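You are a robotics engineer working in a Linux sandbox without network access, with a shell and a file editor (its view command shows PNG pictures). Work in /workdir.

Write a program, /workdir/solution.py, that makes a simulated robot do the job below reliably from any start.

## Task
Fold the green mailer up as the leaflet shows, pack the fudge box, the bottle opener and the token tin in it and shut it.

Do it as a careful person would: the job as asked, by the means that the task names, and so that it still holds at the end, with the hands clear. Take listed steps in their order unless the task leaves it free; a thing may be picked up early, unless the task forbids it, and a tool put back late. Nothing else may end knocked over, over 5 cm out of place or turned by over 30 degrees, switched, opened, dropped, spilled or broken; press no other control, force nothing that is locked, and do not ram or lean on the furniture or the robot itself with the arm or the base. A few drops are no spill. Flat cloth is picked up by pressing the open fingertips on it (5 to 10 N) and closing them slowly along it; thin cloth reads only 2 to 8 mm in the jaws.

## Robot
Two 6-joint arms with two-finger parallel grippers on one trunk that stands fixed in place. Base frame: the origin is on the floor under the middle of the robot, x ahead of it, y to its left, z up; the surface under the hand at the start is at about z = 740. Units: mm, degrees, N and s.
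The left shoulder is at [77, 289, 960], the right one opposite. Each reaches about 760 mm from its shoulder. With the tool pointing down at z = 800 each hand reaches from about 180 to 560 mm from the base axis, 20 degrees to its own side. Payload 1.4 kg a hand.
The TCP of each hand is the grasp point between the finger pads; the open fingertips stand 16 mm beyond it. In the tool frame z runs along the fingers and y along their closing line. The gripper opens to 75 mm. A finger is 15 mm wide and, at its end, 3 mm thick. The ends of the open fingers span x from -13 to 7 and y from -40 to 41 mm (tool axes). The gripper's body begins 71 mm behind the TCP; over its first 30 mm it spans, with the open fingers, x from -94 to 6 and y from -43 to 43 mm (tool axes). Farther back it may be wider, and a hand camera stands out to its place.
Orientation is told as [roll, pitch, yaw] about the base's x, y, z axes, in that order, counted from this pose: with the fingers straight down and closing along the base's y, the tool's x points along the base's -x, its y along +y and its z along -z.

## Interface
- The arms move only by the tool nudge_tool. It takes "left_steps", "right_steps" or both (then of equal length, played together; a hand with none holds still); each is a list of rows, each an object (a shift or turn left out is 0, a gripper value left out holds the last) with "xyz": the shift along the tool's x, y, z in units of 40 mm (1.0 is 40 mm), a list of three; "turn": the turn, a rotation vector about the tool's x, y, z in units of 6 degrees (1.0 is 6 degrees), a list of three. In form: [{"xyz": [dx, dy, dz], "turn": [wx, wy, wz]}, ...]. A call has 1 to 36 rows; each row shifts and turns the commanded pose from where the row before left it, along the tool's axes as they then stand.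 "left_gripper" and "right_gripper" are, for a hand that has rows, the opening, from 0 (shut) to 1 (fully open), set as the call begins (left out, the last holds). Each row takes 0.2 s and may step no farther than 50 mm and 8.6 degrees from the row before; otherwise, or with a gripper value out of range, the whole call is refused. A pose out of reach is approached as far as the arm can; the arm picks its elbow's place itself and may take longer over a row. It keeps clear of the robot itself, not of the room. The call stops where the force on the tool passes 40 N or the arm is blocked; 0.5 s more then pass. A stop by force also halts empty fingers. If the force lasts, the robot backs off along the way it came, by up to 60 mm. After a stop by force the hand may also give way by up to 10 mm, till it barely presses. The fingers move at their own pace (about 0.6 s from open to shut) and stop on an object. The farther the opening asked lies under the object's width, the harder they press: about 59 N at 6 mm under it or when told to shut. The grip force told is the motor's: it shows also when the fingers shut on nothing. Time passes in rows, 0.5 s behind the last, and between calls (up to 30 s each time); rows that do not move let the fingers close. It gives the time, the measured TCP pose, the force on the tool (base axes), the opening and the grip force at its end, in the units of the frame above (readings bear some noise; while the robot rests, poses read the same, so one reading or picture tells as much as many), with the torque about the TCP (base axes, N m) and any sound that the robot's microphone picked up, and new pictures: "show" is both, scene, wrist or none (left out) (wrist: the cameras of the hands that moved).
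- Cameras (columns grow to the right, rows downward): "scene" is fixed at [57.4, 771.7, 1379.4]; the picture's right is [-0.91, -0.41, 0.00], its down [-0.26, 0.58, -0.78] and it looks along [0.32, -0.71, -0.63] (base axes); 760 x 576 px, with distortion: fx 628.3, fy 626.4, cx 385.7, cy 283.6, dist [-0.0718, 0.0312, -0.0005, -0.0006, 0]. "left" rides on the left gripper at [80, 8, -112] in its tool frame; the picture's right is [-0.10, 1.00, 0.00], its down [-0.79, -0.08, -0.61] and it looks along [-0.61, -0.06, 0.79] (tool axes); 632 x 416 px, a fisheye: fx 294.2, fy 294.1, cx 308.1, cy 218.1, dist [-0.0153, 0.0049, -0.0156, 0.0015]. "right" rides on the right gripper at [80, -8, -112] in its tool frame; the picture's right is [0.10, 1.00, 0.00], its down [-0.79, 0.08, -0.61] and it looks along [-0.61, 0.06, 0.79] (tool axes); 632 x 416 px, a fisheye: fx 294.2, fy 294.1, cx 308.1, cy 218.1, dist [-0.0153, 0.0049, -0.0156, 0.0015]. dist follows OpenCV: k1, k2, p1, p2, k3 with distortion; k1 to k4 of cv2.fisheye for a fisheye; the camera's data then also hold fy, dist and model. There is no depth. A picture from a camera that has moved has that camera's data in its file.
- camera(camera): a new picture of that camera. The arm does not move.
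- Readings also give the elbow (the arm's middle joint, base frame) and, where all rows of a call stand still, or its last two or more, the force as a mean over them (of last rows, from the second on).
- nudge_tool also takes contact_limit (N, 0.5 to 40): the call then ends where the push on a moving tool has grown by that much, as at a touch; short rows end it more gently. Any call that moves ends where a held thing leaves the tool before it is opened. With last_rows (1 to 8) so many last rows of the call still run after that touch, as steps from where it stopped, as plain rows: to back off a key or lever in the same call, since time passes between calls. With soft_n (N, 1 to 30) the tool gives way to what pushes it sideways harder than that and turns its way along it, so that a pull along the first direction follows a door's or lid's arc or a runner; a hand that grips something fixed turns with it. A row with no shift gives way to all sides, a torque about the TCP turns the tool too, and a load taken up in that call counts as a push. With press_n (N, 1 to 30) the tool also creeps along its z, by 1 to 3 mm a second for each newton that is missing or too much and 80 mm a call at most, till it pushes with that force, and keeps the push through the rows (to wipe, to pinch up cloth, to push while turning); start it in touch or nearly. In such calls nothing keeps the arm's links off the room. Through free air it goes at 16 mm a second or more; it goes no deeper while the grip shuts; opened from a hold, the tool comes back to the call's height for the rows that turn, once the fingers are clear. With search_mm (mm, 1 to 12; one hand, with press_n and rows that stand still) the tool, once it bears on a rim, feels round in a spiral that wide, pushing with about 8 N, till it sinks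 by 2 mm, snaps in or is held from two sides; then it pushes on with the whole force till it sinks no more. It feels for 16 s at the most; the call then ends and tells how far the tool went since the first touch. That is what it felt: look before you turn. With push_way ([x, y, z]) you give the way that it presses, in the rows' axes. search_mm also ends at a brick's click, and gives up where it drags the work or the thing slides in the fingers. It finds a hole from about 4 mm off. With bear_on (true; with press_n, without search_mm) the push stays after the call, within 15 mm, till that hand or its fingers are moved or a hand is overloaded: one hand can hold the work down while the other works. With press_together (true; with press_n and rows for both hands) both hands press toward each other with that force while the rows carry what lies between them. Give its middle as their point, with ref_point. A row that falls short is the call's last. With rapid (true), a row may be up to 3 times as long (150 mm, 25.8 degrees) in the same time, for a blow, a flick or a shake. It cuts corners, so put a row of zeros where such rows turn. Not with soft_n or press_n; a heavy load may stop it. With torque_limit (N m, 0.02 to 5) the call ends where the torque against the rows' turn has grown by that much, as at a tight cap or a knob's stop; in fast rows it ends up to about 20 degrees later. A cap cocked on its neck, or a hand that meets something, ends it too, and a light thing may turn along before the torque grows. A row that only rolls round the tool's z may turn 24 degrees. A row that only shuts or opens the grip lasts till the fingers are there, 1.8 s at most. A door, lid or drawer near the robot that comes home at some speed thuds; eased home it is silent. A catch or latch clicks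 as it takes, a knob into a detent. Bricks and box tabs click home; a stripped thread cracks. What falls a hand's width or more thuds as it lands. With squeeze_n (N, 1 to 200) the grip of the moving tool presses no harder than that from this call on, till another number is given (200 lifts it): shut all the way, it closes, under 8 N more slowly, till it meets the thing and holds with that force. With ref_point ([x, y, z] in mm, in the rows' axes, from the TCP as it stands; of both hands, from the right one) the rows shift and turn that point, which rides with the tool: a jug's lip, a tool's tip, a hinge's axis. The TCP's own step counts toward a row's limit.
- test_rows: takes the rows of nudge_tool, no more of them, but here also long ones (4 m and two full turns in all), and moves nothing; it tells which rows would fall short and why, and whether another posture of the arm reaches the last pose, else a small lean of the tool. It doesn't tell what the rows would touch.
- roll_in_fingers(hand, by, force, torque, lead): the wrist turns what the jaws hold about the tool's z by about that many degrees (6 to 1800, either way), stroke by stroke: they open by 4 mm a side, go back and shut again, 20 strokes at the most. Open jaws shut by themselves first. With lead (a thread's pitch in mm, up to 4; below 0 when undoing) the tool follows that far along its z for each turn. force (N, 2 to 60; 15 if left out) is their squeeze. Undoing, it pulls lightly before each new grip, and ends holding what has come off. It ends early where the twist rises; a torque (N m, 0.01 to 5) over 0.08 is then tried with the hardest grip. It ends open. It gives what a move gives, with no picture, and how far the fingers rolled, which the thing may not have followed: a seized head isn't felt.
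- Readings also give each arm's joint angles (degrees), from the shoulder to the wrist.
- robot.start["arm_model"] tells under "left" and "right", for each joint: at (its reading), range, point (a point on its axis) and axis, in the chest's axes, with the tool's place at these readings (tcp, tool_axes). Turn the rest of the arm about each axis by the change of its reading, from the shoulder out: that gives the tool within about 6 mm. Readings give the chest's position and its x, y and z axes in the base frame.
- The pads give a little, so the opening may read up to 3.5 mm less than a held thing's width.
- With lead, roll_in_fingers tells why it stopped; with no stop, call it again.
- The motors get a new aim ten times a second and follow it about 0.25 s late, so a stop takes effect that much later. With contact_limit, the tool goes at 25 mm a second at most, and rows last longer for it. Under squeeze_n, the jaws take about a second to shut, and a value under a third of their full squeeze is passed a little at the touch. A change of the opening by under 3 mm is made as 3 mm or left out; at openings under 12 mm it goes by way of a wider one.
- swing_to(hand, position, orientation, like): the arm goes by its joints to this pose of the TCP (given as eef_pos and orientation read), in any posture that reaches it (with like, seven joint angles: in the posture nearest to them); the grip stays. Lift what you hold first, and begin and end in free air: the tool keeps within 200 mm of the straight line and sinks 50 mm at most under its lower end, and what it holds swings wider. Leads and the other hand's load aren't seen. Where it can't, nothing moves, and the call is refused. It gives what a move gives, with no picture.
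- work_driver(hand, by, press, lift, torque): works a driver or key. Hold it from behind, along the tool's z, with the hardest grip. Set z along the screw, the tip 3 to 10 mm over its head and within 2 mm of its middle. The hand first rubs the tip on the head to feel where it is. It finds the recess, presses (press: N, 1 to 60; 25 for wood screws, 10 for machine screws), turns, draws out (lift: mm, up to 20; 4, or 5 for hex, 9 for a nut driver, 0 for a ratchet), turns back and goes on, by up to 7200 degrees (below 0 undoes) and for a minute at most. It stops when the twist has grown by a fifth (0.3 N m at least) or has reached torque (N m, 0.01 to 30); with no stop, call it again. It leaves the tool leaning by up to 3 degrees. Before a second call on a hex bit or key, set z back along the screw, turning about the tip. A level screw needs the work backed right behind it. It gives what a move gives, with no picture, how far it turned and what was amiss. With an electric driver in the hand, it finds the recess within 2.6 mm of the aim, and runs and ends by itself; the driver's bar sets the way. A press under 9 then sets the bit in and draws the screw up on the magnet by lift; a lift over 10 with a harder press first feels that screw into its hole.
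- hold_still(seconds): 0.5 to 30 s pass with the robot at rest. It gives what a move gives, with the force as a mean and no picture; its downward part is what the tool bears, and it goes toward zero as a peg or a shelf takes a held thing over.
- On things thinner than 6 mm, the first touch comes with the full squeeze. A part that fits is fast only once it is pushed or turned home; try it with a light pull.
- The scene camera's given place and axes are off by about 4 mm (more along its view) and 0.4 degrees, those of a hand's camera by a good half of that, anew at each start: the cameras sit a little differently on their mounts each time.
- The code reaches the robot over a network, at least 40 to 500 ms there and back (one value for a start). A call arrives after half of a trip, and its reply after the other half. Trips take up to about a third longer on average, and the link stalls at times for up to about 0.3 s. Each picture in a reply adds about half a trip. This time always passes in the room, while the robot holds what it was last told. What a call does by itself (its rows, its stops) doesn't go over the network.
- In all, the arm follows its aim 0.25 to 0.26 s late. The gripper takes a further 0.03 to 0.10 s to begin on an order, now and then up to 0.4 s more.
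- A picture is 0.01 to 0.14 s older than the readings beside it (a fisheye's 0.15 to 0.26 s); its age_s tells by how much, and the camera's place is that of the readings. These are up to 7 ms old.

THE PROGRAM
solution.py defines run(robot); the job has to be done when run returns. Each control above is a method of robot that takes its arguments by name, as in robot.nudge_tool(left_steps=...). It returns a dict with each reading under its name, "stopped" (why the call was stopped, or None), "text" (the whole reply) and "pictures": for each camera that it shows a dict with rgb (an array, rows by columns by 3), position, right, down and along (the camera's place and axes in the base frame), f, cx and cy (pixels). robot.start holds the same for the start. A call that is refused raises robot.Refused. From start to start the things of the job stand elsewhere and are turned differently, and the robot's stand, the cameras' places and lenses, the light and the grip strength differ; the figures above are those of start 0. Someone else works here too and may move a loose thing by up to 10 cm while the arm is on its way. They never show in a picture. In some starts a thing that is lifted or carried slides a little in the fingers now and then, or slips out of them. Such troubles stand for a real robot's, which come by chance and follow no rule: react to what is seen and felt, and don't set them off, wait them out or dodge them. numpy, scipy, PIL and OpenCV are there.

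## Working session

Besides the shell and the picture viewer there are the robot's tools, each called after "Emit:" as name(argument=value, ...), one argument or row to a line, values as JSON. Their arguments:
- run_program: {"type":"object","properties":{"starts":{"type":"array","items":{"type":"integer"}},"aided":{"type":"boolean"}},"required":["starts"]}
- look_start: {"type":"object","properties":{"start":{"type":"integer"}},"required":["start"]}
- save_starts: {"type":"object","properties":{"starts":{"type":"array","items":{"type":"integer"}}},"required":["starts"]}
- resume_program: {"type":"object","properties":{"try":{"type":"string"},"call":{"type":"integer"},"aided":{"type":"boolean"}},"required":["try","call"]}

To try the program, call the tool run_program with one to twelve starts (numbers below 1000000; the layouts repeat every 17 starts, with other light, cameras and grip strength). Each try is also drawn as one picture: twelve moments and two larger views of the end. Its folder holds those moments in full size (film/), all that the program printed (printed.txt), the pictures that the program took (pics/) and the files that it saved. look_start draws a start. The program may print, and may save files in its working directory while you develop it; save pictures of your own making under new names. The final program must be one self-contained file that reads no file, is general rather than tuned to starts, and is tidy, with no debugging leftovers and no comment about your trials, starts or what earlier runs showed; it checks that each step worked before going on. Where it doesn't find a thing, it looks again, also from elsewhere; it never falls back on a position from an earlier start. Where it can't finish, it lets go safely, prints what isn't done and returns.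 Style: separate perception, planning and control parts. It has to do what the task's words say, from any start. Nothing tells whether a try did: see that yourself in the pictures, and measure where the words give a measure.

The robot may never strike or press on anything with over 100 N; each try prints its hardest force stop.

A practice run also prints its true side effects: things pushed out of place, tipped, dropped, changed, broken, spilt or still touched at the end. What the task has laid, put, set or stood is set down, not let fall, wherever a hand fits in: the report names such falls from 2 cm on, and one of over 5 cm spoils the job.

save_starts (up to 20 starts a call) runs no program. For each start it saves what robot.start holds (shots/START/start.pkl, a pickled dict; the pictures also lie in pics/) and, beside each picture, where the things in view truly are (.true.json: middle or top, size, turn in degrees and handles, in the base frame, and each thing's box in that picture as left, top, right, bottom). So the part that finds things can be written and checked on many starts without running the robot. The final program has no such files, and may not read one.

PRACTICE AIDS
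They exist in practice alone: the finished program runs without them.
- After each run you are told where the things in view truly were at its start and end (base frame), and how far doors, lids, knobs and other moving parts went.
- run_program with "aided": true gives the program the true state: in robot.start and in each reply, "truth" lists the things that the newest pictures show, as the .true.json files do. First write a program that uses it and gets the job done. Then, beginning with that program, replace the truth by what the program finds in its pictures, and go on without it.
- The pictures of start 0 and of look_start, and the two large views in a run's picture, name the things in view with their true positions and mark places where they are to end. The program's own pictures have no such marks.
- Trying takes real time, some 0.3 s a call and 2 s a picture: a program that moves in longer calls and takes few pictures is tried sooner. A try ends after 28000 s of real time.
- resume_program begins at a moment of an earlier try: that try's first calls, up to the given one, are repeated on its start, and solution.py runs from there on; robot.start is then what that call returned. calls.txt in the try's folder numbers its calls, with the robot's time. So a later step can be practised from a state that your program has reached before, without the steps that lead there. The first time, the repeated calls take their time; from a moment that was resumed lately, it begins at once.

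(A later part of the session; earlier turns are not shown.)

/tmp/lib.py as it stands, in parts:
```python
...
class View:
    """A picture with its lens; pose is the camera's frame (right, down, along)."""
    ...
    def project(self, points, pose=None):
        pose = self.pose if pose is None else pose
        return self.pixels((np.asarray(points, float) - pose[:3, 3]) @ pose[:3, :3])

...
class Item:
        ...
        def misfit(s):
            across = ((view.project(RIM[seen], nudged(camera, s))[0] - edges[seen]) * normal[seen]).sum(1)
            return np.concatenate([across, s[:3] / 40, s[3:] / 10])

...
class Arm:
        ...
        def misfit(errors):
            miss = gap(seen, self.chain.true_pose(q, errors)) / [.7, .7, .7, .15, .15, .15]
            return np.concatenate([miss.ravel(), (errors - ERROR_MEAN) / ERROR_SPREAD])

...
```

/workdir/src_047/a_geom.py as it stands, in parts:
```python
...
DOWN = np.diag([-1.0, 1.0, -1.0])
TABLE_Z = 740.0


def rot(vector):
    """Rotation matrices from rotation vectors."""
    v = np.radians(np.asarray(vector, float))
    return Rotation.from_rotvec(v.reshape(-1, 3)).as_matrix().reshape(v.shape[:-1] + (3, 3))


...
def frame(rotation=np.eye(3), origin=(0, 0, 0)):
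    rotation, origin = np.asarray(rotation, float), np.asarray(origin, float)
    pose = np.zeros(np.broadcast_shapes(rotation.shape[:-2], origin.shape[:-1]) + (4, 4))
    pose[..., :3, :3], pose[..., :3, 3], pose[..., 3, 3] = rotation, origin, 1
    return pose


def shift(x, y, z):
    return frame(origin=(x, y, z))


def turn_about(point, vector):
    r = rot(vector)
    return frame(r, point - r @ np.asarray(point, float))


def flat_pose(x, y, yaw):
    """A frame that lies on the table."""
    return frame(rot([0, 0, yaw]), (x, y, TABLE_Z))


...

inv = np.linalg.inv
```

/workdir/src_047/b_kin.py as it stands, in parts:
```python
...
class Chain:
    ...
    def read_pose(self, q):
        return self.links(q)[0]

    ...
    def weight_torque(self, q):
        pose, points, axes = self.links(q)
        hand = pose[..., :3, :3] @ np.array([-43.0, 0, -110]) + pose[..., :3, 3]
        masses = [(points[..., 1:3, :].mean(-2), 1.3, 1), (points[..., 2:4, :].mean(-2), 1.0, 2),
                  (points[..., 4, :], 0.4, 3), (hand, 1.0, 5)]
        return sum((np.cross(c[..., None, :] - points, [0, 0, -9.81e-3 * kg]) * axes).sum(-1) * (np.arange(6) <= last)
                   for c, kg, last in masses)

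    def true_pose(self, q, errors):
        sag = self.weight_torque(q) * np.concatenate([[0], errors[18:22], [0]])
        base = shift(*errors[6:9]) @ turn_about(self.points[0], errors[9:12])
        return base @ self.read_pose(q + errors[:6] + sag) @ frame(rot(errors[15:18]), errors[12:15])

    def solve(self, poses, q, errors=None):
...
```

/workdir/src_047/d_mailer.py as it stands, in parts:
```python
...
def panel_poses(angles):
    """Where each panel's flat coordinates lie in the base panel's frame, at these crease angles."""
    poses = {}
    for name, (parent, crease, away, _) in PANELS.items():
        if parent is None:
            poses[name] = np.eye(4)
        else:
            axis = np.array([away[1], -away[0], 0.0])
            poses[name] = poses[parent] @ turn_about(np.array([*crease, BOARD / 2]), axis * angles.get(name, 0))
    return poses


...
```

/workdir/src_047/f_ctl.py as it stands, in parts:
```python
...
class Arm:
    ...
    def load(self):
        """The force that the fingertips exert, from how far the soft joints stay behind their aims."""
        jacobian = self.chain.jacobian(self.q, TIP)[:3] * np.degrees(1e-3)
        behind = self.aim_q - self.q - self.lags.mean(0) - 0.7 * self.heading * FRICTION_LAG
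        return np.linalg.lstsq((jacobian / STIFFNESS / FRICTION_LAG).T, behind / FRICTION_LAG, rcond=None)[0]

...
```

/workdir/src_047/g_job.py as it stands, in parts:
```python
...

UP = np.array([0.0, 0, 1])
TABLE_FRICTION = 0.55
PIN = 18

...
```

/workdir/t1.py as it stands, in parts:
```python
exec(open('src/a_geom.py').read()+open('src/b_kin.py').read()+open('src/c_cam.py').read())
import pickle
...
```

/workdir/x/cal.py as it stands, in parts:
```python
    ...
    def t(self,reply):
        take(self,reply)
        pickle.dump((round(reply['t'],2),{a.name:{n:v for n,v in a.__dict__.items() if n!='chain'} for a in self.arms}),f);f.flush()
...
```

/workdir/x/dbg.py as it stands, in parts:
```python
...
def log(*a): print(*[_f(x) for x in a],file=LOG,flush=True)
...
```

```bash
cd /workdir; cat x/cal.py x/dev.py x/dbg.py x/s1.py; cat dry.py; cat lg lg2 plan.py
```

```text
def calibrate(rig,M):
    for arm,s in((rig.left,1),(rig.right,-1)):
        other=rig.right if s==1 else rig.left
        rig.move({other:hand([300,-s*380,960]),arm:hand([330,s*200,940],-20*s)},grips={arm:75})
        c=M[:3,3]
        tips=[]
        for dx,dy,z,yaw,lx,ly in[(20,30,160,-20,-20,10),(40,60,110,-50,-20,20),(-40,90,90,20,0,30),(60,-40,80,-70,-30,10),(0,-40,130,0,-35,-10),(-70,20,70,-100,-20,15),(50,110,70,40,-20,10),(20,0,90,-35,-30,-10)]:
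            rig.move({arm:hand(c+[dx,s*dy,z],s*yaw,(lx,s*ly))},rest=3)
            v=rig.look(arm);cam=fit_camera_to_blank(v,inv(M)@v.pose)
            t=finger_tips(v,arm.nominal_mount)
            if t is not None:
                tips.append(t);t=np.median(tips,0)
                d=optimize.least_squares(lambda d:np.r_[(v.project(FINGER_CORNERS,shift(*d)@arm.nominal_mount)[0]-t).ravel()/.6,d/2],np.zeros(3)).x
                arm.mount=shift(*d)@arm.nominal_mount
            if cam is None: log('nofit');continue
            e=gap(M@cam@inv(arm.mount),arm.pose@shift(*-TIP));tr=gap(arm.pose,arm.goal)
            arm.sightings.append((arm.link_q,0,cam));w=arm.calibrate([M])
            log(arm.name,'pred err',e,'track',tr,w,len(tips))
        log(arm.errors,arm.mount[:3,3]-arm.nominal_mount[:3,3])
def save(rig,name,**k):
    pickle.dump(({a.name:{n:v for n,v in a.__dict__.items() if n!='chain'} for a in rig.arms},{a.name:a.chain.__dict__ for a in rig.arms},k),open(name,'wb'))
def restore(robot,f):
    A,C,k=pickle.load(open(f,'rb'));rig=Rig.__new__(Rig);rig.robot=robot;rig.arms=[]
    for n in('left','right'):
        a=Arm.__new__(Arm);a.__dict__=A[n];a.chain=Chain.__new__(Chain);a.chain.__dict__=C[n];setattr(rig,n,a);rig.arms.append(a)
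    rig.reply=robot.start
    for a in rig.arms:
        if not hasattr(a,'lags'): a.lags=np.array([-FRICTION_LAG,FRICTION_LAG]);a.run_up=np.zeros(6)
    return rig,k

def probe(rig,arm,poses):
    q,m=arm.joints_for(np.array(poses));P=arm.chain.read_pose(q);st=inv(np.concatenate([[arm.aim],P[:-1]]))@P
    t=rig.robot.test_rows(**{arm.name+'_steps':[{"xyz":(s[:3,3]/40).tolist(),"turn":(unrot(s)/6).tolist()} for s in st]})['text']
    return t,m.max()
def arc(name,a,rho,along=0,off=0):
    _,c,w,_=PANELS[name];w=np.array([*w,0.]);u=np.array([abs(w[1]),abs(w[0]),0.]);z=np.array([0,0,1.]);a=np.radians(a)
    return np.array([*c,BOARD/2])+u*along+rho*(w*np.cos(a)+z*np.sin(a))+off*(w*np.sin(a)-z*np.cos(a))
def ang(rig,n):
    for t in rig.reply.get('truth',[]):
        if t['name']=='green mailer '+n: return t['now']
def snapshots(rig):
    """dev: pickle the rig after every reply, keyed by the robot's time"""
    f=open('snap.pkl','wb');take=Rig.take
    def t(self,reply):
        take(self,reply)
        pickle.dump((round(reply['t'],2),{a.name:{n:v for n,v in a.__dict__.items() if n!='chain'} for a in self.arms}),f);f.flush()
    Rig.take=t
def resume(robot,run):
    rig,k=restore(robot,'/workdir/runs/005_start16/cal.pkl')
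    if run:
        f=open(f'/workdir/runs/{run}_start16/snap.pkl','rb');S=[]
        while 1:
            try:S.append(pickle.load(f))
            except EOFError:break
        t,A=min(S,key=lambda s:abs(s[0]-robot.start['t']))
        for a in rig.arms:a.__dict__.update(A[a.name])
        log('resumed',t,robot.start['t'])
    snapshots(rig);return rig,k
def true_M(rig):
    t=[t for t in rig.reply['truth'] if t['name']=='green mailer'][0]
    return flat_pose(*t['centre'][:2],t['yaw'])
JOB=None
def note(t,arm=None,bench=None):
    rig=JOB.rig;x=[]
    if arm:
        B=bench.frame[:3,:3].T
        x=[bench.tip(arm),'lag',B@gap(arm.goal,arm.pose)[:3],'load',B@arm.load,'w',arm.width,'F',[int(np.linalg.norm(a.force)) for a in rig.arms]]
    log(round(rig.reply['t'],1),t,*x,tru(rig.reply))
    if any(x['name']=='green mailer' and x['centre'][2]<700 for x in rig.reply.get('truth',[])): raise Trouble('fell')
_take=Rig.take
def _t(self,reply):
    _take(self,reply)
    for l in reply.get('text','').split('\n'):
        if l.strip() and not l.startswith(('t:','left','right','chest','truth','stops so','stopped in')) and not globals().get('DRY'): log('  TXT',reply.get('t'),l[:150])
    k=set(reply)-KEYS;KEYS.update(k)
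KEYS=set()
Rig.take=_t
def need(n,a):
    if not globals().get('DRY') and (ang(JOB.rig,n) or 0)<a: raise Trouble(n+' too low')
def true_locate(self):
    if globals().get('DRY'): return
    self.rig.look();T=self.rig.seen['truth'];self.rig.reply=dict(self.rig.reply,truth=T)
    t=[t for t in T if t['name']=='green mailer']
    if t:self.box=flat_pose(*t[0]['centre'][:2],t[0]['yaw'])
    if t and t[0]['centre'][2]<700: raise Trouble('fell')
    for t in T:
        k={'green mailer lid':'lid','green mailer tuck flap':'tuck'}.get(t['name'])
        if k and self.angles.get('front'): self.angles[k]=t['now']
    note('located')
def true_item(self,arm,item):
    if globals().get('DRY'): return
    self.rig.look()
    for t in self.rig.seen['truth']:
        if t['name']==item.name: item.pose=flat_pose(*t['centre'][:2],t['yaw']);log('true',t['centre'],t['yaw'],t['tilt'])
class DevTable:
    def room(s,p): return np.minimum(p[:,0]-325,540-np.abs(p[:,1]))
if AID: Job.locate=true_locate;Job.find_item=true_item
def state(job): return ({a.name:{n:v for n,v in a.__dict__.items() if n!='chain'} for a in job.rig.arms},{k:v for k,v in job.__dict__.items() if k!='rig'})
def run(robot):
    global JOB
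    if FROM=='cal':
        rig,k=restore(robot,'/workdir/runs/005_start16/cal.pkl');job=Job(rig);job.box=k['M']
    elif FROM:
        S=pickle.load(open(FROM,'rb'));rig=Rig.__new__(Rig);rig.robot=robot;rig.reply=robot.start;rig.arms=S['arms'];job=Job(rig)
        for i,n in enumerate(('left','right')):
            a=Arm.__new__(Arm);a.__dict__=S['arms'][i];c=Chain.__new__(Chain);c.__dict__=a.chain;a.chain=c;setattr(rig,n,a)
        rig.arms=[rig.left,rig.right];job.__dict__.update(S['job'])
    else: job=Job(Rig(robot));rig=job.rig
    JOB=job
    job.items=things_to_pack();job.table=DevTable()
    for it,p in zip(job.items,job.__dict__.pop('item_poses',[flat_pose(599,433,173),flat_pose(699,-274,-14),flat_pose(587,-212,62)])): it.pose=p;it.side=LEFT if it.name[0]=='f' else RIGHT
    if globals().get('DRY'): robot.sync(rig)
    def mark(n):
        pickle.dump(dict(arms=[dict(a.__dict__,chain=a.chain.__dict__) for a in rig.arms],job=dict({k:v for k,v in job.__dict__.items() if k not in('rig','items','table')},item_poses=[i.pose for i in job.items]),t=rig.reply['t']),open(n.replace(' ','_')+'.pkl','wb'))
        log('==',n,rig.reply['t'])
    if FIRST=='tuck_in': job.angles.update(lid=34,tuck=4)
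    S=[s if isinstance(s,str) else s for s in Job.STEPS];i=S.index(FIRST);j=S.index(LAST)
    try:
        for s in S[i:j+1]:
            mark(s);w=s.split();getattr(job,w[0])(*map(int,w[1:]))
        mark('end')
    except Trouble as e: log('TROUBLE',e);print('trouble',e)
import pickle, json, os, sys, time
LOG=open('log.txt','w')
def _f(x):
    if isinstance(x,np.ndarray): return np.round(x.astype(float),1).tolist()
    if isinstance(x,(float,np.floating)): return round(float(x),2)
    if isinstance(x,dict): return {k:_f(v) for k,v in x.items()}
    if isinstance(x,(list,tuple)): return [_f(v) for v in x]
    return x
def log(*a): print(*[_f(x) for x in a],file=LOG,flush=True)
def tru(reply):
    o={}
    for t in reply.get('truth',[]):
        n=t['name'].replace('green mailer ','').replace('left','L').replace('right','R').replace(' wall','')
        if 'now' in t: o[n]=t['now'] if abs(t["now"])>1.2 else None
        elif n=='green mailer': o['M']=t['centre']+[t['yaw'],t['tilt']]
    return ' '.join(f'{k}={v}' for k,v in sorted(o.items()) if v is not None)
def run(robot):
    rig=Rig(robot);T={t['name']:t for t in robot.start['truth']};t0=time.time();log('wall',time.time())
    S=[]
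    def shot(arm=None):
        v=rig.look(arm);S.append(dict(arm=arm and arm.name,pic=rig.seen['pictures'][arm.name if arm else 'scene'],pose=v.pose,q={a.name:a.q for a in rig.arms},truth=rig.seen.get('truth')))
        T.update({t['name']:t for t in rig.seen.get('truth',[])})
    sg={rig.left:1,rig.right:-1}
    rig.move({a:hand([300,s*380,950],s*10) for a,s in sg.items()},speed=220,rest=2)
    shot();[shot(a) for a in sg]
    rig.move({a:hand([330,s*400,950],-s*85) for a,s in sg.items()},speed=250,rest=2)
    [shot(a) for a in sg]
    for n,a in(('fudge box',rig.left),('bottle opener',rig.right),('token tin',rig.right)):
        c=np.array(T[n]['centre']);d=c[:2]-a.chain.points[0,:2];r=np.linalg.norm(d);yaw=np.degrees(np.arctan2(d[1],d[0]))
        p=np.r_[c[:2]-d/r*max(0,r-520)*.5,830]
        if c[0]<330: yaw=-80*sg[a]
        try:
            rig.move({a:[shift(0,0,60)@hand(p,yaw,a.easy_lean(p,5)),hand(p,yaw,a.easy_lean(p,5))]},speed=220,rest=2);shot(a)
            rig.move({a:shift(0,0,60)@a.goal},speed=220)
        except Trouble as e: log(e)
    pickle.dump(S,open('views.pkl','wb'));log('wall',time.time(),rig.reply['t'])
"""kinematic stand-in: checks syntax, reach and row limits of solution.py"""
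import sys;sys.stderr=sys.stdout
import sys,os,pickle,runpy,numpy as np
os.makedirs('/tmp/dry',exist_ok=True);os.chdir('/tmp/dry')
G=runpy.run_path('/workdir/solution.py');g=G['run'].__globals__
from scipy.spatial.transform import Rotation
p0=np.array([[-3,0,5,12],[-25,0,-35,25],[-43,25,-85,30],[-43,-25,-85,30],[-70,0,-85,28],[-43,0,-130,32],[85,8,-118,25],[30,0,-118,20],[-43,0,-166,35]],float)
RAD=np.r_[p0[:,3],35,30,35,36,45,45];NM=['tip','fing','bodyA','bodyB','bodyC','motor','cam','boom','j5','j5m','j5n','j4','fore1','fore2','fore3']
def sph(a,q):
    P,pts,ax=a.chain.links(q);c=g['apply'](P,p0[:,:3]*[1,1 if a.name=='left' else -1,1])
    j4,el=pts[3],pts[2];w=c[8];out=ax[4]*np.sign(ax[4]@(pts[4]-w))
    return np.vstack([c,w+65*out,j4+50*out,j4,j4+.2*(el-j4),j4+.45*(el-j4),j4+.7*(el-j4)])
WARN=[]
sys.path.insert(0,'/workdir');from hull import hull,ball
def polydist(o,p):
    a=o[None];b=np.roll(o,-1,0)[None];p=p[:,None];t=np.clip(((p-a)*(b-a)).sum(-1)/((b-a)**2).sum(-1),0,1)
    d=np.linalg.norm(p-a-t[...,None]*(b-a),axis=-1).min(1)
    c=((a[...,1]>p[...,1])!=(b[...,1]>p[...,1]))&(p[...,0]<(b[...,0]-a[...,0])*(p[...,1]-a[...,1])/(b[...,1]-a[...,1]+1e-9)+a[...,0])
    return np.where(c.sum(1)%2,0,d)
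import traceback
def where():
    F=[f for f in traceback.extract_stack() if 'solution' in f.filename][1:];c=lambda f:f.line.replace("self.","").replace("rig.","")
    F=[f for f in F if f.name not in("move","send","sweep","press","grip","travel","nudge_tool","settle","steer","drive","come_down","lift")]
    return F[-1].name+':'+c(F[-1])[:48]
class Robot:
    class Refused(Exception): pass
    def __init__(s,n):
        s.start=pickle.load(open(f'/workdir/shots/{n}/start.pkl','rb'));s.r=dict(s.start);s.n=0
        s.a={h:g['Arm'](h,s.start) for h in('left','right')}
    def sync(s,rig):
        for a in rig.arms: s.a[a.name].aim=a.aim;s.a[a.name].q=a.q
    def nudge_tool(s,**k):
        s.n+=1;T={};Q={'left':[],'right':[]}
        for h,a in s.a.items():
            rows=k.get(h+'_steps',[]);assert len(rows)<=36;T[h]=[] if rows else [sph(a,a.q)]
            for row in rows:
                d=np.array(row.get('xyz',[0,0,0]))*40;w=np.array(row.get('turn',[0,0,0]))*6
                assert np.linalg.norm(d)<=50 and np.linalg.norm(w)<=8.6,(d,w)
                a.aim=a.aim@g['frame'](g['rot'](w),d);q=a.chain.solve(a.aim,a.q)[0];f=g['FRICTION_LAG'];a.q=np.clip(a.q,q-f,q+f);T[h].append(sph(a,a.q));Q[h].append(a.q)
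            P=a.chain.read_pose(a.q);s.r[h+'_eef_pos']=P[:3,3];s.r[h+'_orientation']=Rotation.from_matrix(P[:3,:3]@g['DOWN']).as_euler('xyz',degrees=True)
            s.r[h+'_joint angles']=np.insert(a.q,2,0)
            if h+'_gripper' in k:
                s.r[h+'_gripper_width']=75*k[h+'_gripper'];f=sys._getframe()
                while f and f.f_code.co_name!='take_up': f=f.f_back
                if f and k[h+'_gripper']==0: s.r[h+'_gripper_width']=f.f_locals['item'].grip_width
        d=np.linalg.norm(np.array(T['left'])[:,:,None]-np.array(T['right'])[:,None],axis=-1)-RAD[:,None]-RAD
        if d.min()<22: i=np.unravel_index(d.argmin(),d.shape);WARN.append(f"{where()}: {d.min():.0f} {NM[i[1]]}-{NM[i[2]]}")
        for h in T:
            c=np.array(T[h])[...,:3];d=np.linalg.norm(np.maximum(0,np.maximum(c-[163,440,855],[-200,-440,815]-c)),axis=-1)-RAD
            if d.min()<22: WARN.append(f"{where()}: stand {d.min():.0f} {h} {NM[d.min(0).argmin()]}")
            J=g.get('JOB')
            if J and J.angles.get('back') and Q[h]:
                a=s.a[h];H=hull(s.r[h+'_gripper_width'],1 if h=='left' else -1);PP=g['panel_poses'](J.angles)
                err=J.rig.left.errors if h=='left' else J.rig.right.errors
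                qs=np.array(Q[h]);qs=np.vstack([qs,(qs[1:]+qs[:-1])/2]);TP=a.chain.true_pose(qs,err);best={}
                C={k:np.einsum('nij,pj->npi',TP[:,:3,:3],v)+TP[:,None,:3,3] for k,v in H.items()}
                off=TP[:,:3,3]-a.chain.read_pose(qs)[:,:3,3];S=np.array([sph(a,q) for q in qs])+off[:,None]
                for i in range(9,14): C[NM[i]]=S[:,i,None]+ball((0,0,0),RAD[i])
                for n in J.__dict__.get('avoid',('lid','tuck',('wing',1),('wing',-1))):
                    for kk,c in C.items():
                        if kk=='tip': continue
                        L=g['apply'](np.linalg.inv(J.box@PP[n]),c.reshape(-1,3));L=L[np.abs(L[:,2])<15]
                        if len(L):
                            d=np.hypot(L[:,2]-1.3,polydist(np.array(g['PANELS'][n][3]),L[:,:2])).min()
                            if d<10 and d<best.get(n,(99,))[0]: best[n]=(d,kk)
                if best: WARN.append(f"{where()}: {h} "+' '.join(f'{n}:{k}={d:.0f}' for n,(d,k) in best.items()))
                z=min((c[...,2].min()-740,k) for k,c in C.items() if k!='tip')
                if z[0]<4: WARN.append(f"{where()}: {h} table {z[1]}={z[0]:.0f}")
        s.r['t']+=.7+.2*max(len(k.get(h+'_steps',[])) for h in s.a);return dict(s.r)
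    def camera(s,camera): return dict(s.r)
    def swing_to(s,hand,position,orientation):
        s.a[hand].aim=g['frame'](Rotation.from_euler('xyz',orientation,degrees=True).as_matrix()@g['DOWN'],position);return s.nudge_tool(**{hand+'_steps':[{}]})
    def hold_still(s,seconds): s.r['t']+=seconds;return dict(s.r)
    def test_rows(s,**k): return dict(s.r,text='ok')
r=Robot(int(sys.argv[1]) if len(sys.argv)>1 else 16)
if 'resume' in g:
    o=g['resume']
    def rs(*a):
        r.start['t']=1e9;x=o(*a);r.sync(x[0]);return x
    g['resume']=rs
    g['true_M']=lambda rig:g['flat_pose'](*g.get('DRY_M',(450,5,-92)))
g['DRY']=True;g['STIFFNESS']*=1000
g['run'](r);print('dry ok',r.n,'calls',round(r.r['t']),'s')
W={}
for w in dict.fromkeys(WARN): k,v=w.split(': ',1) if w.count(': ')==1 else w.rsplit(': ',1);W.setdefault(k,[]).append(v)
for k,v in W.items(): print(k,'=>',' | '.join(v)[:130])
#!/usr/bin/env python3
"""print the log of the last run; only changed truths"""
import sys,re,glob
d=sorted(glob.glob('/workdir/runs/*'+(sys.argv[1] if len(sys.argv)>1 else '')+'*'))[-1];old={}
for l in open(d+'/log.txt'):
    l=l.rstrip();T=re.findall(r'((?:[LR] )?[A-Za-z]+(?: ear| wing| flap)?)=(\[[^]]*\]|[-0-9.]+)',l.replace('lid wing','wing'))
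    l=re.sub(r' ?((?:[LR] )?[A-Za-z]+(?: ear| wing| flap)?)=(\[[^]]*\]|[-0-9.]+)','',l.replace('lid wing','wing'))
    o=[]
    for k,v in T:
        v=eval(v);a=v if isinstance(v,list) else [v]
        if k not in old or max(abs(x-y) for x,y in zip(a,old[k]))>1.05: old[k]=a;o.append(f'{k}={v}')
    if T:
        for k in list(old):
            if k not in dict(T) : o.append(k+'=_');del old[k]
    print(re.sub(r'(\d)\.0\b',r'\1',(l+' | '+' '.join(o)).replace(', ',' '))[:260])
#!/usr/bin/env python3
"""compact log: ./lg2 [run] [grep]"""
import sys,glob,re
d=sorted(glob.glob('/workdir/runs/*'))
r=[x for x in d if len(sys.argv)>1 and x.split('/')[-1].startswith(sys.argv[1])] or d[-1:]
keep=sys.argv[2].split(',') if len(sys.argv)>2 else ['M','lid','tuck flap']
for x in r:
  print('#',x.split('/')[-1]);last={}
  for l in open(x+'/log.txt'):
    l=l.rstrip().replace(', ',' ').replace('.0 ',' ').replace('.0]',']');l=re.sub(r' load \[.*?\]','',l)
    m=re.search(r'(?<=\s)((?:[LR] )?[a-zA-Z]+(?: ear| wing| flap)?)=',l)
    if m and not l.startswith(('STOP','  TXT')):
        head,t=l[:m.start()],l[m.start():];kv=dict(re.findall(r'((?:[LR] )?(?:lid |front |back )?[a-zA-Z]+(?: ear| wing| flap)?)=(\[.*?\]|\S+)',t))
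        ch={k.strip():v for k,v in kv.items() if any(q in k for q in keep) and last.get(k)!=v};last.update(kv)
        l=head+' '.join(f'{k}={v}' for k,v in ch.items())
    print(l[:190])
"""interactive clearance helper"""
import sys,pickle;sys.path.insert(0,'/workdir');sys.path.insert(0,'/tmp')
from lib import *
from hull import hull,ball
np.set_printoptions(precision=0,suppress=True,linewidth=160)
ST=pickle.load(open('/workdir/shots/16/start.pkl','rb'));ARM={1:Arm('right',ST),-1:Arm('left',ST)}
def polydist(o,p):
    a=o[None];b=np.roll(o,-1,0)[None];p=p[:,None];t=np.clip(((p-a)*(b-a)).sum(-1)/((b-a)**2).sum(-1),0,1)
    d=np.linalg.norm(p-a-t[...,None]*(b-a),axis=-1).min(1)
    c=((a[...,1]>p[...,1])!=(b[...,1]>p[...,1]))&(p[...,0]<(b[...,0]-a[...,0])*(p[...,1]-a[...,1])/(b[...,1]-a[...,1]+1e-9)+a[...,0])
    return np.where(c.sum(1)%2,0,d)
def cloud(side,pose,w=0):
    a=ARM[side];q,m=a.joints_for(pose[None]);q=q[0];T=pose@shift(*-TIP)
    C={k:apply(T,v) for k,v in hull(w,-side).items()}
    P,pts,ax=a.chain.links(q);off=T[:3,3]-P[:3,3];j4,el=pts[3]+off,pts[2]+off;wr=apply(T,[-43,0,-166]);out=ax[4]*np.sign(ax[4]@(pts[4]+off-wr))
    for n,c,r in(('j5m',wr+65*out,35),('j5n',j4+50*out,30),('j4',j4,35),('f1',j4+.2*(el-j4),32),('f2',j4+.45*(el-j4),32)): C[n]=ball(c,r,150)
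    marg=np.minimum(q-a.chain.limits[:,0],a.chain.limits[:,1]-q)
    return C,m[0],marg
def clear(side,pose,box,angles,names=('lid','tuck',('wing',1),('wing',-1)),w=0,skip=('tip',)):
    C,m,marg=cloud(side,pose,w);PP=panel_poses(angles);best=(99,'')
    for k,c in C.items():
        if k in skip: continue
        for n in names:
            L=apply(inv(box@PP[n]),c);L=L[np.abs(L[:,2])<best[0]]
            if len(L):
                d=np.hypot(L[:,2]-1.3,polydist(np.array(PANELS[n][3]),L[:,:2])).min()
                if d<best[0]: best=(d,f'{k}-{n if isinstance(n,str) else n[0]}')
        if c[:,2].min()-740<best[0] and k!='finger': best=(c[:,2].min()-740,k+'-table')
        d=np.linalg.norm(np.maximum(0,np.maximum(c-[163,440,855],[-200,-440,815]-c)),axis=-1).min()-22
        if d<best[0]: best=(d,k+'-stand')
    return best[0],best[1],m,marg.min(),marg.argmin()+1
def show(*a,**k):
    r=clear(*a,**k);return f'{r[0]:.0f}:{r[1]} j{r[4]}:{r[3]:.0f}'+(f' MISS{r[2]:.0f}' if r[2]>1 else '')
p0=np.array([[-3,0,5,12],[-25,0,-35,25],[-43,25,-85,30],[-43,-25,-85,30],[-70,0,-85,28],[-43,0,-130,32],[85,8,-118,25],[30,0,-118,20],[-43,0,-166,35]],float)
RAD=np.r_[p0[:,3],35,30,35,36,45,45];NM=['tip','fing','bodyA','bodyB','bodyC','motor','cam','boom','j5','j5m','j5n','j4','fore1','fore2','fore3']
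def sph(side,pose):
    a=ARM[side];q=a.joints_for(pose[None])[0][0]
    P,pts,ax=a.chain.links(q);c=apply(P,p0[:,:3]*[1,-side,1])
    j4,el=pts[3],pts[2];w=c[8];out=ax[4]*np.sign(ax[4]@(pts[4]-w))
    return np.vstack([c,w+65*out,j4+50*out,j4,j4+.2*(el-j4),j4+.45*(el-j4),j4+.7*(el-j4)])
def apart(L,R):
    d=np.linalg.norm(sph(-1,L)[:,None]-sph(1,R),axis=-1)-RAD[:,None]-RAD;i=np.unravel_index(d.argmin(),d.shape)
    return f'{d.min():.0f}:{NM[i[0]]}-{NM[i[1]]}'
```

```bash
cd /workdir; cat mont.py; python3 - <<'E'
import pickle,cv2,numpy as np,glob
rows=[]
for d in sorted(glob.glob('runs/040_*'))[:3]:
    S=pickle.load(open(d+'/views.pkl','rb'))
    ims=[cv2.resize(np.asarray(s['pic']['rgb'])[...,::-1],(400,264),interpolation=cv2.INTER_AREA) for s in S[:5]]
    rows.append(np.hstack([ims[i] for i in (0,1,3,4)]))
    print(d,len(S))
cv2.imwrite('pics/a.png',np.vstack(rows))
print(S[0]['truth'][:3]); print([t['name'] for t in S[0]['truth']])
print(S[1]['pic'].keys())
E
```

```text
import sys,cv2,numpy as np
def mont(files,cols,scale=1,out='/workdir/pics/a.png',labels=None):
    ims=[]
    for i,f in enumerate(files):
        im=cv2.imread(f) if isinstance(f,str) else f.copy()
        im=cv2.resize(im,None,fx=scale,fy=scale,interpolation=cv2.INTER_CUBIC if scale>1 else cv2.INTER_AREA)
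        t=labels[i] if labels else (f.split('/')[-1][:-4] if isinstance(f,str) else '')
        cv2.putText(im,t,(4,16),0,.55,(0,255,255),1);ims.append(im)
    h=max(i.shape[0] for i in ims);w=max(i.shape[1] for i in ims)
    ims=[np.pad(i,((0,h-i.shape[0]),(0,w-i.shape[1]),(0,0))) for i in ims]
    while len(ims)%cols: ims.append(ims[0]*0)
    cv2.imwrite(out,np.vstack([np.hstack(ims[i:i+cols]) for i in range(0,len(ims),cols)]))
if __name__=='__main__': mont(sys.argv[3:],int(sys.argv[1]),float(sys.argv[2]))
runs/040_start17 8
runs/040_start21 8
runs/040_start24 8
[{'name': 'green mailer', 'centre': [503.0, -48.0, 741.0], 'size': [196.0, 118.0, 3.0], 'yaw': 42.0, 'tilt': 0, 'foot_top_z': [740.0, 743.0]}, {'name': 'fudge box', 'centre': [526.0, 233.0, 748.0], 'size': [100.0, 48.0, 17.0], 'yaw': -97.0, 'tilt': 0, 'foot_top_z': [740.0, 757.0]}, {'name': 'green mailer inside', 'top': [501.0, -45.0, 743.0], 'size': [152.0, 91.0], 'yaw': 42.0}]
['green mailer', 'fudge box', 'green mailer inside', 'bottle opener', 'token tin', 'green mailer left inner wall', 'green mailer tuck flap', 'green mailer left wall top', 'green mailer left front ear', 'green mailer left outer wall', 'green mailer right lid wing', 'green mailer lid', 'green mailer left back ear', 'green mailer right back ear', 'green mailer left lid wing', 'green mailer front wall']
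dict_keys(['position', 'right', 'down', 'along', 'f', 'cx', 'cy', 'fy', 'dist', 'model', 'age_s', 'rgb'])
```

View /workdir/pics/a.png

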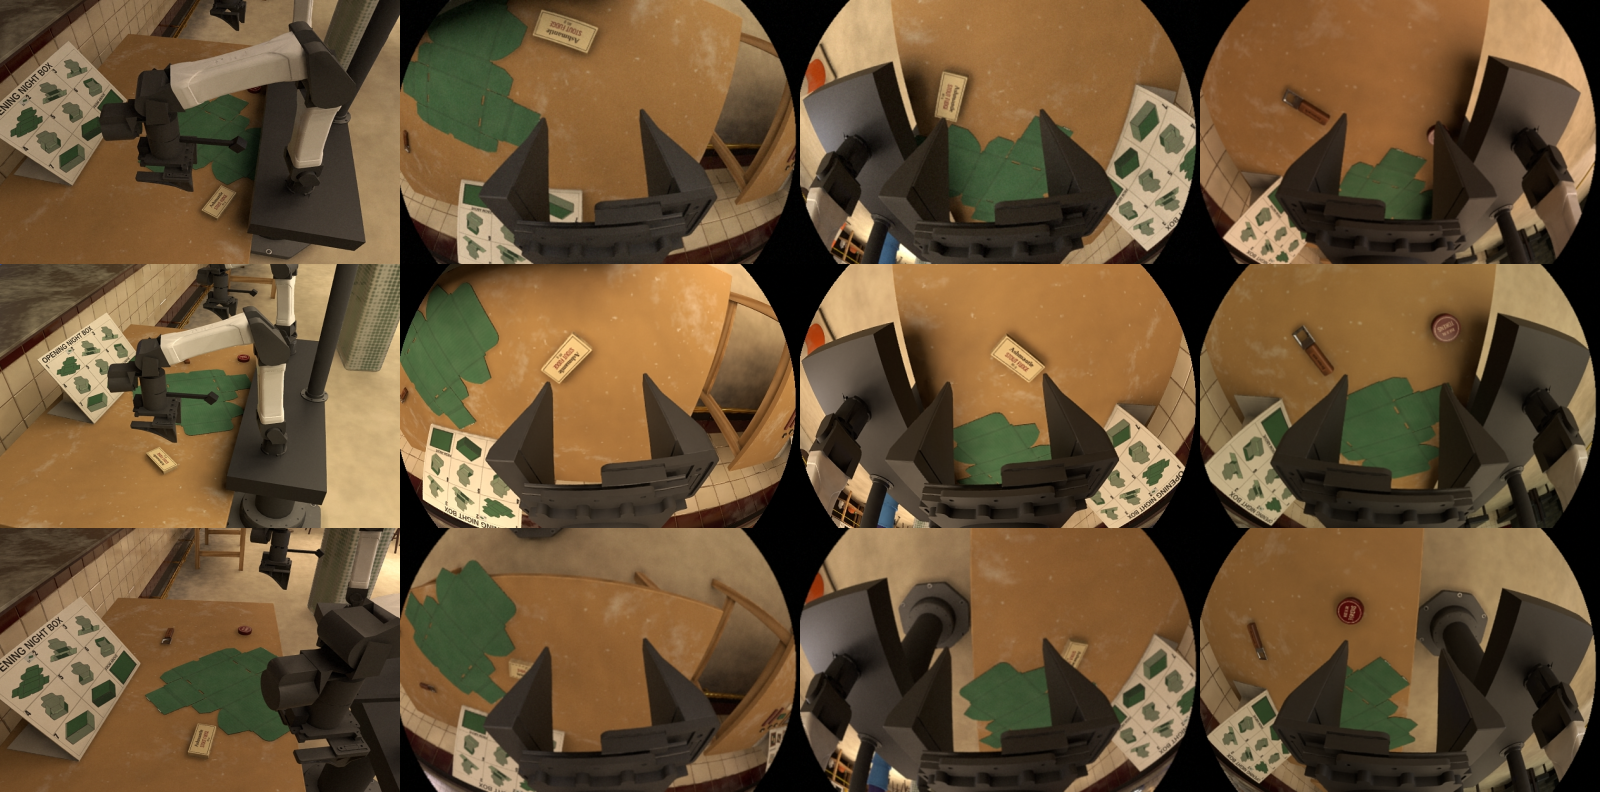

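```bash
cd /workdir; cat hull.py; python3 - <<'E'
import pickle,cv2,numpy as np,glob
for n in range(17):
    S=pickle.load(open(f'shots/{n}/start.pkl','rb'))
    print(n,np.round(S['left_eef_pos']),np.round(S['right_eef_pos']),np.round(S['pictures']['scene']['position']),np.round(S['pictures']['scene']['along'],2))
E
ls runs/047*/pics | head -20; ls runs/038*/pics runs/033*/pics runs/041*/pics| head -60
```

```text
import numpy as np
def box(x,y,z,st=7):
    g=np.stack(np.meshgrid(*[np.linspace(a,b,max(2,int((b-a)/st)+1)) for a,b in(x,y,z)],indexing='ij'),-1)
    m=np.ones(g.shape[:3],bool);m[1:-1,1:-1,1:-1]=False;return g[m]
def ball(c,r,n=60):
    i=np.arange(n)+.5;p=np.arccos(1-2*i/n);t=np.pi*(1+5**.5)*i
    return np.array(c)+r*np.c_[np.cos(t)*np.sin(p),np.sin(t)*np.sin(p),np.cos(p)]
def hull(w,side=1):
    """points in the tool frame, names"""
    P={}
    f=[]
    for z in np.arange(16,-72,-5.):
        x0=np.interp(-z,[-16,10,35,55,71],[-13,-27,-52,-88,-90]);t=np.interp(-z,[-16,44,71],[3,22,22])
        for s in(-1,1):
            for x in np.linspace(x0,7,max(2,int((7-x0)/7))):
                f+=[[x,s*w/2,z],[x,s*min(w/2+t,max(43,w/2+3)),z]]
    f=np.array(f);P['tip']=f[f[:,2]>-15];P['finger']=f[f[:,2]<=-15]
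    P['body']=box((-94,6),(-43,43),(-101,-71))
    P['motor']=np.array([[-43+33*np.cos(a),33*np.sin(a),z] for a in np.arange(0,6.28,.25) for z in np.arange(-101,-200,-8)])
    P['cam']=np.vstack([ball((88,8*side,-120),24),box((-10,80),(-6,6),(-135,-120))])
    return P
0 [320. 101. 978.] [ 359. -162.  953.] [  57.  772. 1379.] [ 0.32 -0.71 -0.63]
1 [352. 175. 952.] [ 315. -104.  952.] [ -18.  709. 1892.] [ 0.32 -0.51 -0.8 ]
2 [380. 208. 953.] [ 354. -173.  952.] [-116. 1257. 1771.] [ 0.33 -0.75 -0.58]
3 [ 253.  103. 1010.] [ 305. -134.  951.] [-132. 1408. 1823.] [ 0.28 -0.76 -0.58]
4 [272.  27. 953.] [ 372. -333.  952.] [  80.  -61. 1814.] [ 0.17  0.08 -0.98]
5 [344. 239. 951.] [326. -77. 952.] [-129. 1402. 1788.] [ 0.36 -0.75 -0.56]
6 [340. 203. 952.] [270. -44. 952.] [  75.  636. 1613.] [ 0.4  -0.42 -0.81]
7 [261.  84. 987.] [ 335. -208.  951.] [ 240.  615. 1485.] [ 0.34 -0.62 -0.71]
8 [ 259.   85. 1006.] [ 358. -165.  952.] [ 154.  574. 1559.] [ 0.29 -0.53 -0.8 ]
9 [322.  95. 951.] [ 310. -243.  950.] [ 325.  659. 1525.] [ 0.18 -0.64 -0.75]
10 [267.  50. 954.] [ 236. -492.  993.] [ 175.  613. 1451.] [ 0.32 -0.66 -0.68]
11 [310. 537. 952.] [ 306. -127.  952.] [ 239.  233. 1832.] [ 0.09 -0.14 -0.99]
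12 [270.  49. 952.] [ 341. -252. 1001.] [-218. 1106. 2004.] [ 0.31 -0.66 -0.68]
13 [327. 271. 950.] [272. -20. 951.] [ 134. 1198. 1555.] [ 0.23 -0.79 -0.57]
14 [ 264.  460. 1005.] [ 348. -185.  952.] [ -288. -1266.  1867.] [ 0.38  0.71 -0.6 ]
15 [ 298.  149. 1002.] [ 310. -120.  998.] [-1.000e+00  8.200e+02  1.374e+03] [ 0.37 -0.72 -0.58]
16 [259.  82. 991.] [ 323. -523.  952.] [ 228. -614. 1663.] [ 0.28  0.63 -0.72]
456_scene.json
456_scene.png
472_scene.json
472_scene.png
491_scene.json
491_scene.png
499_scene.json
499_scene.png
runs/033_start16/pics:
154_scene.json
154_scene.png
173_scene.json
173_scene.png
181_scene.json
181_scene.png

runs/038_start16/pics:
308_scene.json
308_scene.png
316_scene.json
316_scene.png
334_scene.json
334_scene.png
343_scene.json
343_scene.png

runs/041_start16/pics:
311_scene.json
311_scene.png
325_scene.json
325_scene.png
348_scene.json
348_scene.png
350_scene.json
350_scene.png
360_scene.json
360_scene.png
383_scene.json
383_scene.png
385_scene.json
385_scene.png
399_scene.json
399_scene.png
421_scene.json
421_scene.png
433_scene.json
433_scene.png
445_scene.json
445_scene.png
461_scene.json
461_scene.png
```

```bash
cd /workdir; ./mk -16 turn_sideways turn_sideways nodry; cat > t3.py <<'E'
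import sys,pickle,glob;sys.path.insert(0,'/tmp')
from lib import *
rows=[]
for d in sorted(glob.glob('runs/040_*')):
    S=pickle.load(open(d+'/views.pkl','rb'));T={}
    for s in S:
        for t in s['truth'] or []: T[t['name']]=t
    r=[];refs=[]
    for i,s in enumerate(S[1:],1):
        v=View(s['pic']);L=np.log(cv2.GaussianBlur(v.rgb,(0,0),1)+3);u,w=L[...,0]-L[...,1],L[...,1]-L[...,2];m=(u>.2)&(w>.45)&(L[...,1]>3.5)
        refs.append(f"{s['arm'][0]}{np.median(u[m]):.2f},{np.median(w[m]):.2f}")
        if i>=5:
            n=['fudge box','bottle opener','token tin'][i-5];uv=v.project(np.array([T[n]['centre']]),s['pose'])[0][0].astype(int)
            ch=np.clip(np.dstack([128+200*(w-np.median(w[m])),128+0*u,128+200*(u-np.median(u[m]))]),0,255)
            for im in(v.rgb[...,::-1],ch):
                p=np.pad(im,((200,200),(200,200),(0,0)));r.append(p[uv[1]+120:uv[1]+280,uv[0]+100:uv[0]+300])
    print(d,*refs)
    while len(r)<6:r.append(r[0]*0)
    rows.append(np.hstack(r))
cv2.imwrite('pics/a.png',np.vstack(rows).astype(np.uint8))
E
python3 t3.py
```

```text
runs/040_start17 l0.35,0.57 r0.42,0.62 l0.35,0.57 r0.42,0.61 l0.35,0.58 r0.43,0.63 r0.43,0.65
runs/040_start21 l0.36,0.62 r0.31,0.64 l0.36,0.62 r0.32,0.64 l0.36,0.62 r0.33,0.65 r0.33,0.65
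runs/040_start24 l0.38,0.60 r0.37,0.64 l0.39,0.61 r0.37,0.63 l0.39,0.61 r0.37,0.64 r0.37,0.64
runs/040_start26 l0.34,0.57 r0.35,0.60 l0.34,0.57 r0.35,0.60 l0.34,0.58 r0.35,0.59 r0.35,0.59
runs/040_start29 l0.37,0.59 r0.34,0.59 l0.37,0.59 r0.34,0.59 l0.37,0.59 r0.35,0.61 r0.34,0.60
runs/040_start30 l0.37,0.56 r0.37,0.60 l0.37,0.56 r0.37,0.59 l0.37,0.56 r0.37,0.61 r0.37,0.60
```

View /workdir/pics/a.png

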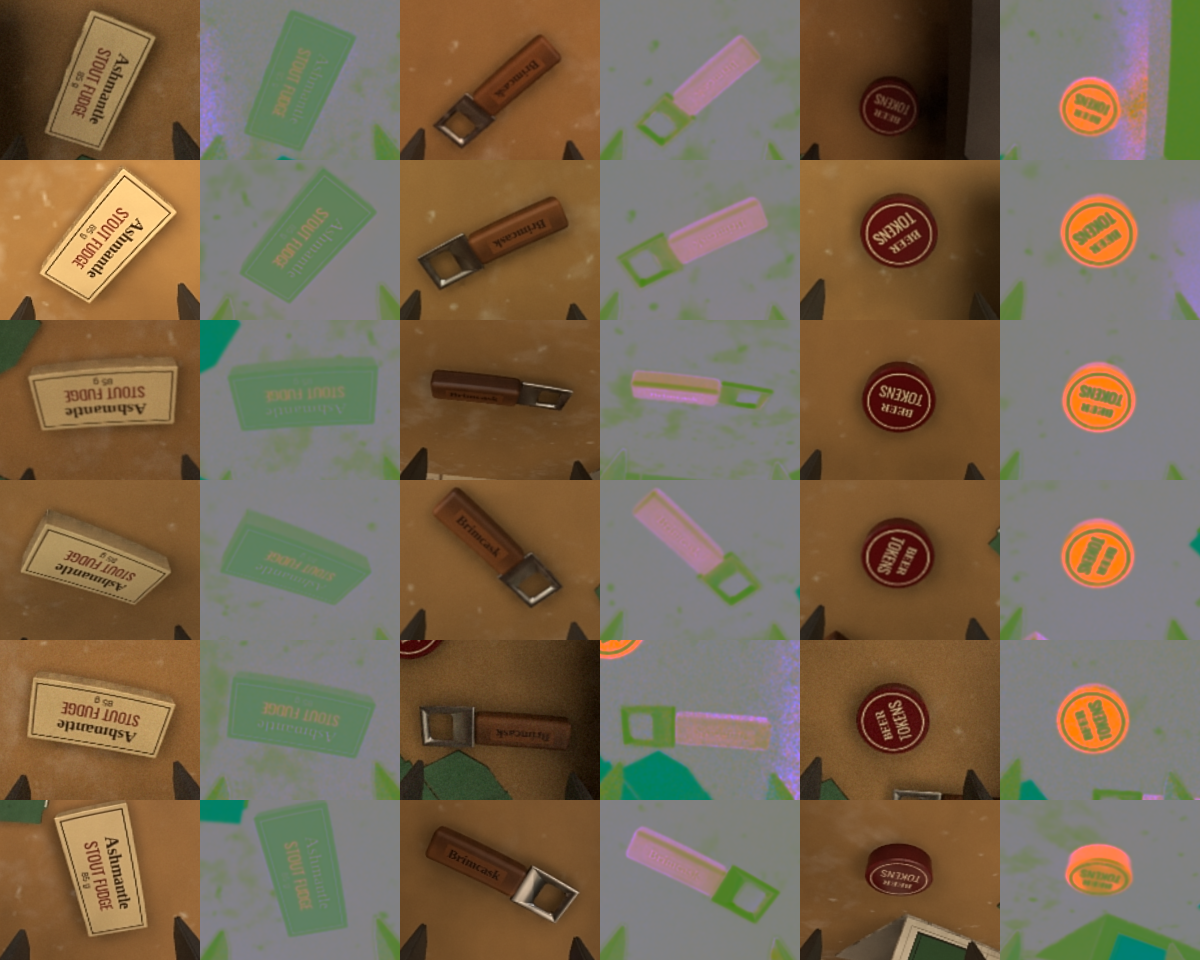

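```bash
cd /workdir; python3 - <<'E'
import re
s=open('src/a_geom.py').read()
s=s.replace('''def shift(x, y, z):
    return frame(origin=(x, y, z))
''','''def shift(x, y, z):
    return frame(origin=(x, y, z))
''')
s=s.replace('''def flat_pose(x, y, yaw):
    """A frame that lies on the table."""
    return frame(rot([0, 0, yaw]), (x, y, TABLE_Z))
''','''def flat_pose(x, y, yaw, z=TABLE_Z):
    """A level frame; as a rule it lies on the table."""
    return frame(rot(np.multiply.outer(yaw, UP)), np.stack(np.broadcast_arrays(x, y, z), -1))
''')
s=s.replace('''TABLE_Z = 740.0
''','''UP = np.array([0.0, 0, 1])
TABLE_Z = 740.0
''')
s=s.replace('''inv = np.linalg.inv
''','''def outline_points(corners, step):
    """Points along a closed outline."""
    corners = np.asarray(corners, float)
    return np.vstack([np.linspace(a, b, int(np.linalg.norm(b - a) / step) + 1, endpoint=False)
                      for a, b in zip(corners, np.roll(corners, -1, 0))])


def improve(misfit, guess, expected, spread, tolerance):
    """One robust Gauss-Newton step; misfit takes a batch of guesses. Also gives the uncertainty that is left."""
    misses = misfit(np.vstack([guess, guess + 1e-3 * np.diag(spread)]))
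    slopes = (misses[1:] - misses[0]) / 1e-3
    weighted = slopes / (1 + (misses[0] / tolerance) ** 2)
    doubt = np.linalg.inv(weighted @ slopes.T + np.eye(len(guess)))
    return guess - spread * (doubt @ (weighted @ misses[0] + (guess - expected) / spread)), spread * np.sqrt(doubt.diagonal())


inv = np.linalg.inv
''')
open('src/a_geom.py','w').write(s)
s=open('src/b_kin.py').read()
s=s.replace('''        sag = self.weight_torque(q) * np.concatenate([[0], errors[18:22], [0]])
        base = shift(*errors[6:9]) @ turn_about(self.points[0], errors[9:12])
        return base @ self.read_pose(q + errors[:6] + sag) @ frame(rot(errors[15:18]), errors[12:15])
''','''        sag = self.weight_torque(q) * np.insert(errors[..., 18:22], [0, 4], 0, -1)
        base = frame(origin=errors[..., 6:9]) @ turn_about(self.points[0], errors[..., 9:12])
        return base @ self.read_pose(q + errors[..., :6] + sag) @ frame(rot(errors[..., 15:18]), errors[..., 12:15])
''')
open('src/b_kin.py','w').write(s)
s=open('src/d_mailer.py').read()
s=s.replace("axis * angles.get(name, 0))","np.multiply.outer(angles.get(name, 0), axis))")
open('src/d_mailer.py','w').write(s)
s=open('src/g_job.py').read()
s=s.replace("UP = np.array([0.0, 0, 1])\n","")
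open('src/g_job.py','w').write(s)
E
./mk -16 turn_sideways turn_sideways nodry; cat > t3.py <<'E'
import sys,pickle,glob;sys.path.insert(0,'/tmp')
from lib import *
np.set_printoptions(precision=2,suppress=True)
H=np.zeros((300,400));
for d in sorted(glob.glob('runs/040_*')):
    S=pickle.load(open(d+'/views.pkl','rb'))
    for i,s in enumerate(S[1:],1):
        v=View(s['pic']);L=np.log(cv2.GaussianBlur(v.rgb,(0,0),1)+3);u,w=L[...,0]-L[...,1],L[...,1]-L[...,2];m=(u>.2)&(w>.45)&(L[...,1]>3.5)
        k=L.max(-1)>3.3
        H+=np.histogram2d((w-np.median(w[m]))[k],(u-np.median(u[m]))[k],bins=(300,400),range=((-.75,.75),(-1,1)))[0]
im=cv2.applyColorMap(np.uint8(np.log1p(H)/np.log1p(H.max())*255),cv2.COLORMAP_TURBO);im=cv2.resize(im,None,fx=2,fy=2)
for t in np.arange(-1,1.01,.25):
    x=int((t+1)*400);cv2.line(im,(x,0),(x,600),(255,255,255),1);cv2.putText(im,f'{t:.2f}',(x+2,12),0,.4,(255,255,255))
    y=int((t+.75)*400);cv2.line(im,(0,y),(800,y),(255,255,255),1);cv2.putText(im,f'{t:.2f}',(2,y-2),0,.4,(255,255,255))
cv2.imwrite('pics/a.png',im)
E
python3 t3.py
```

```text
(no output)
```

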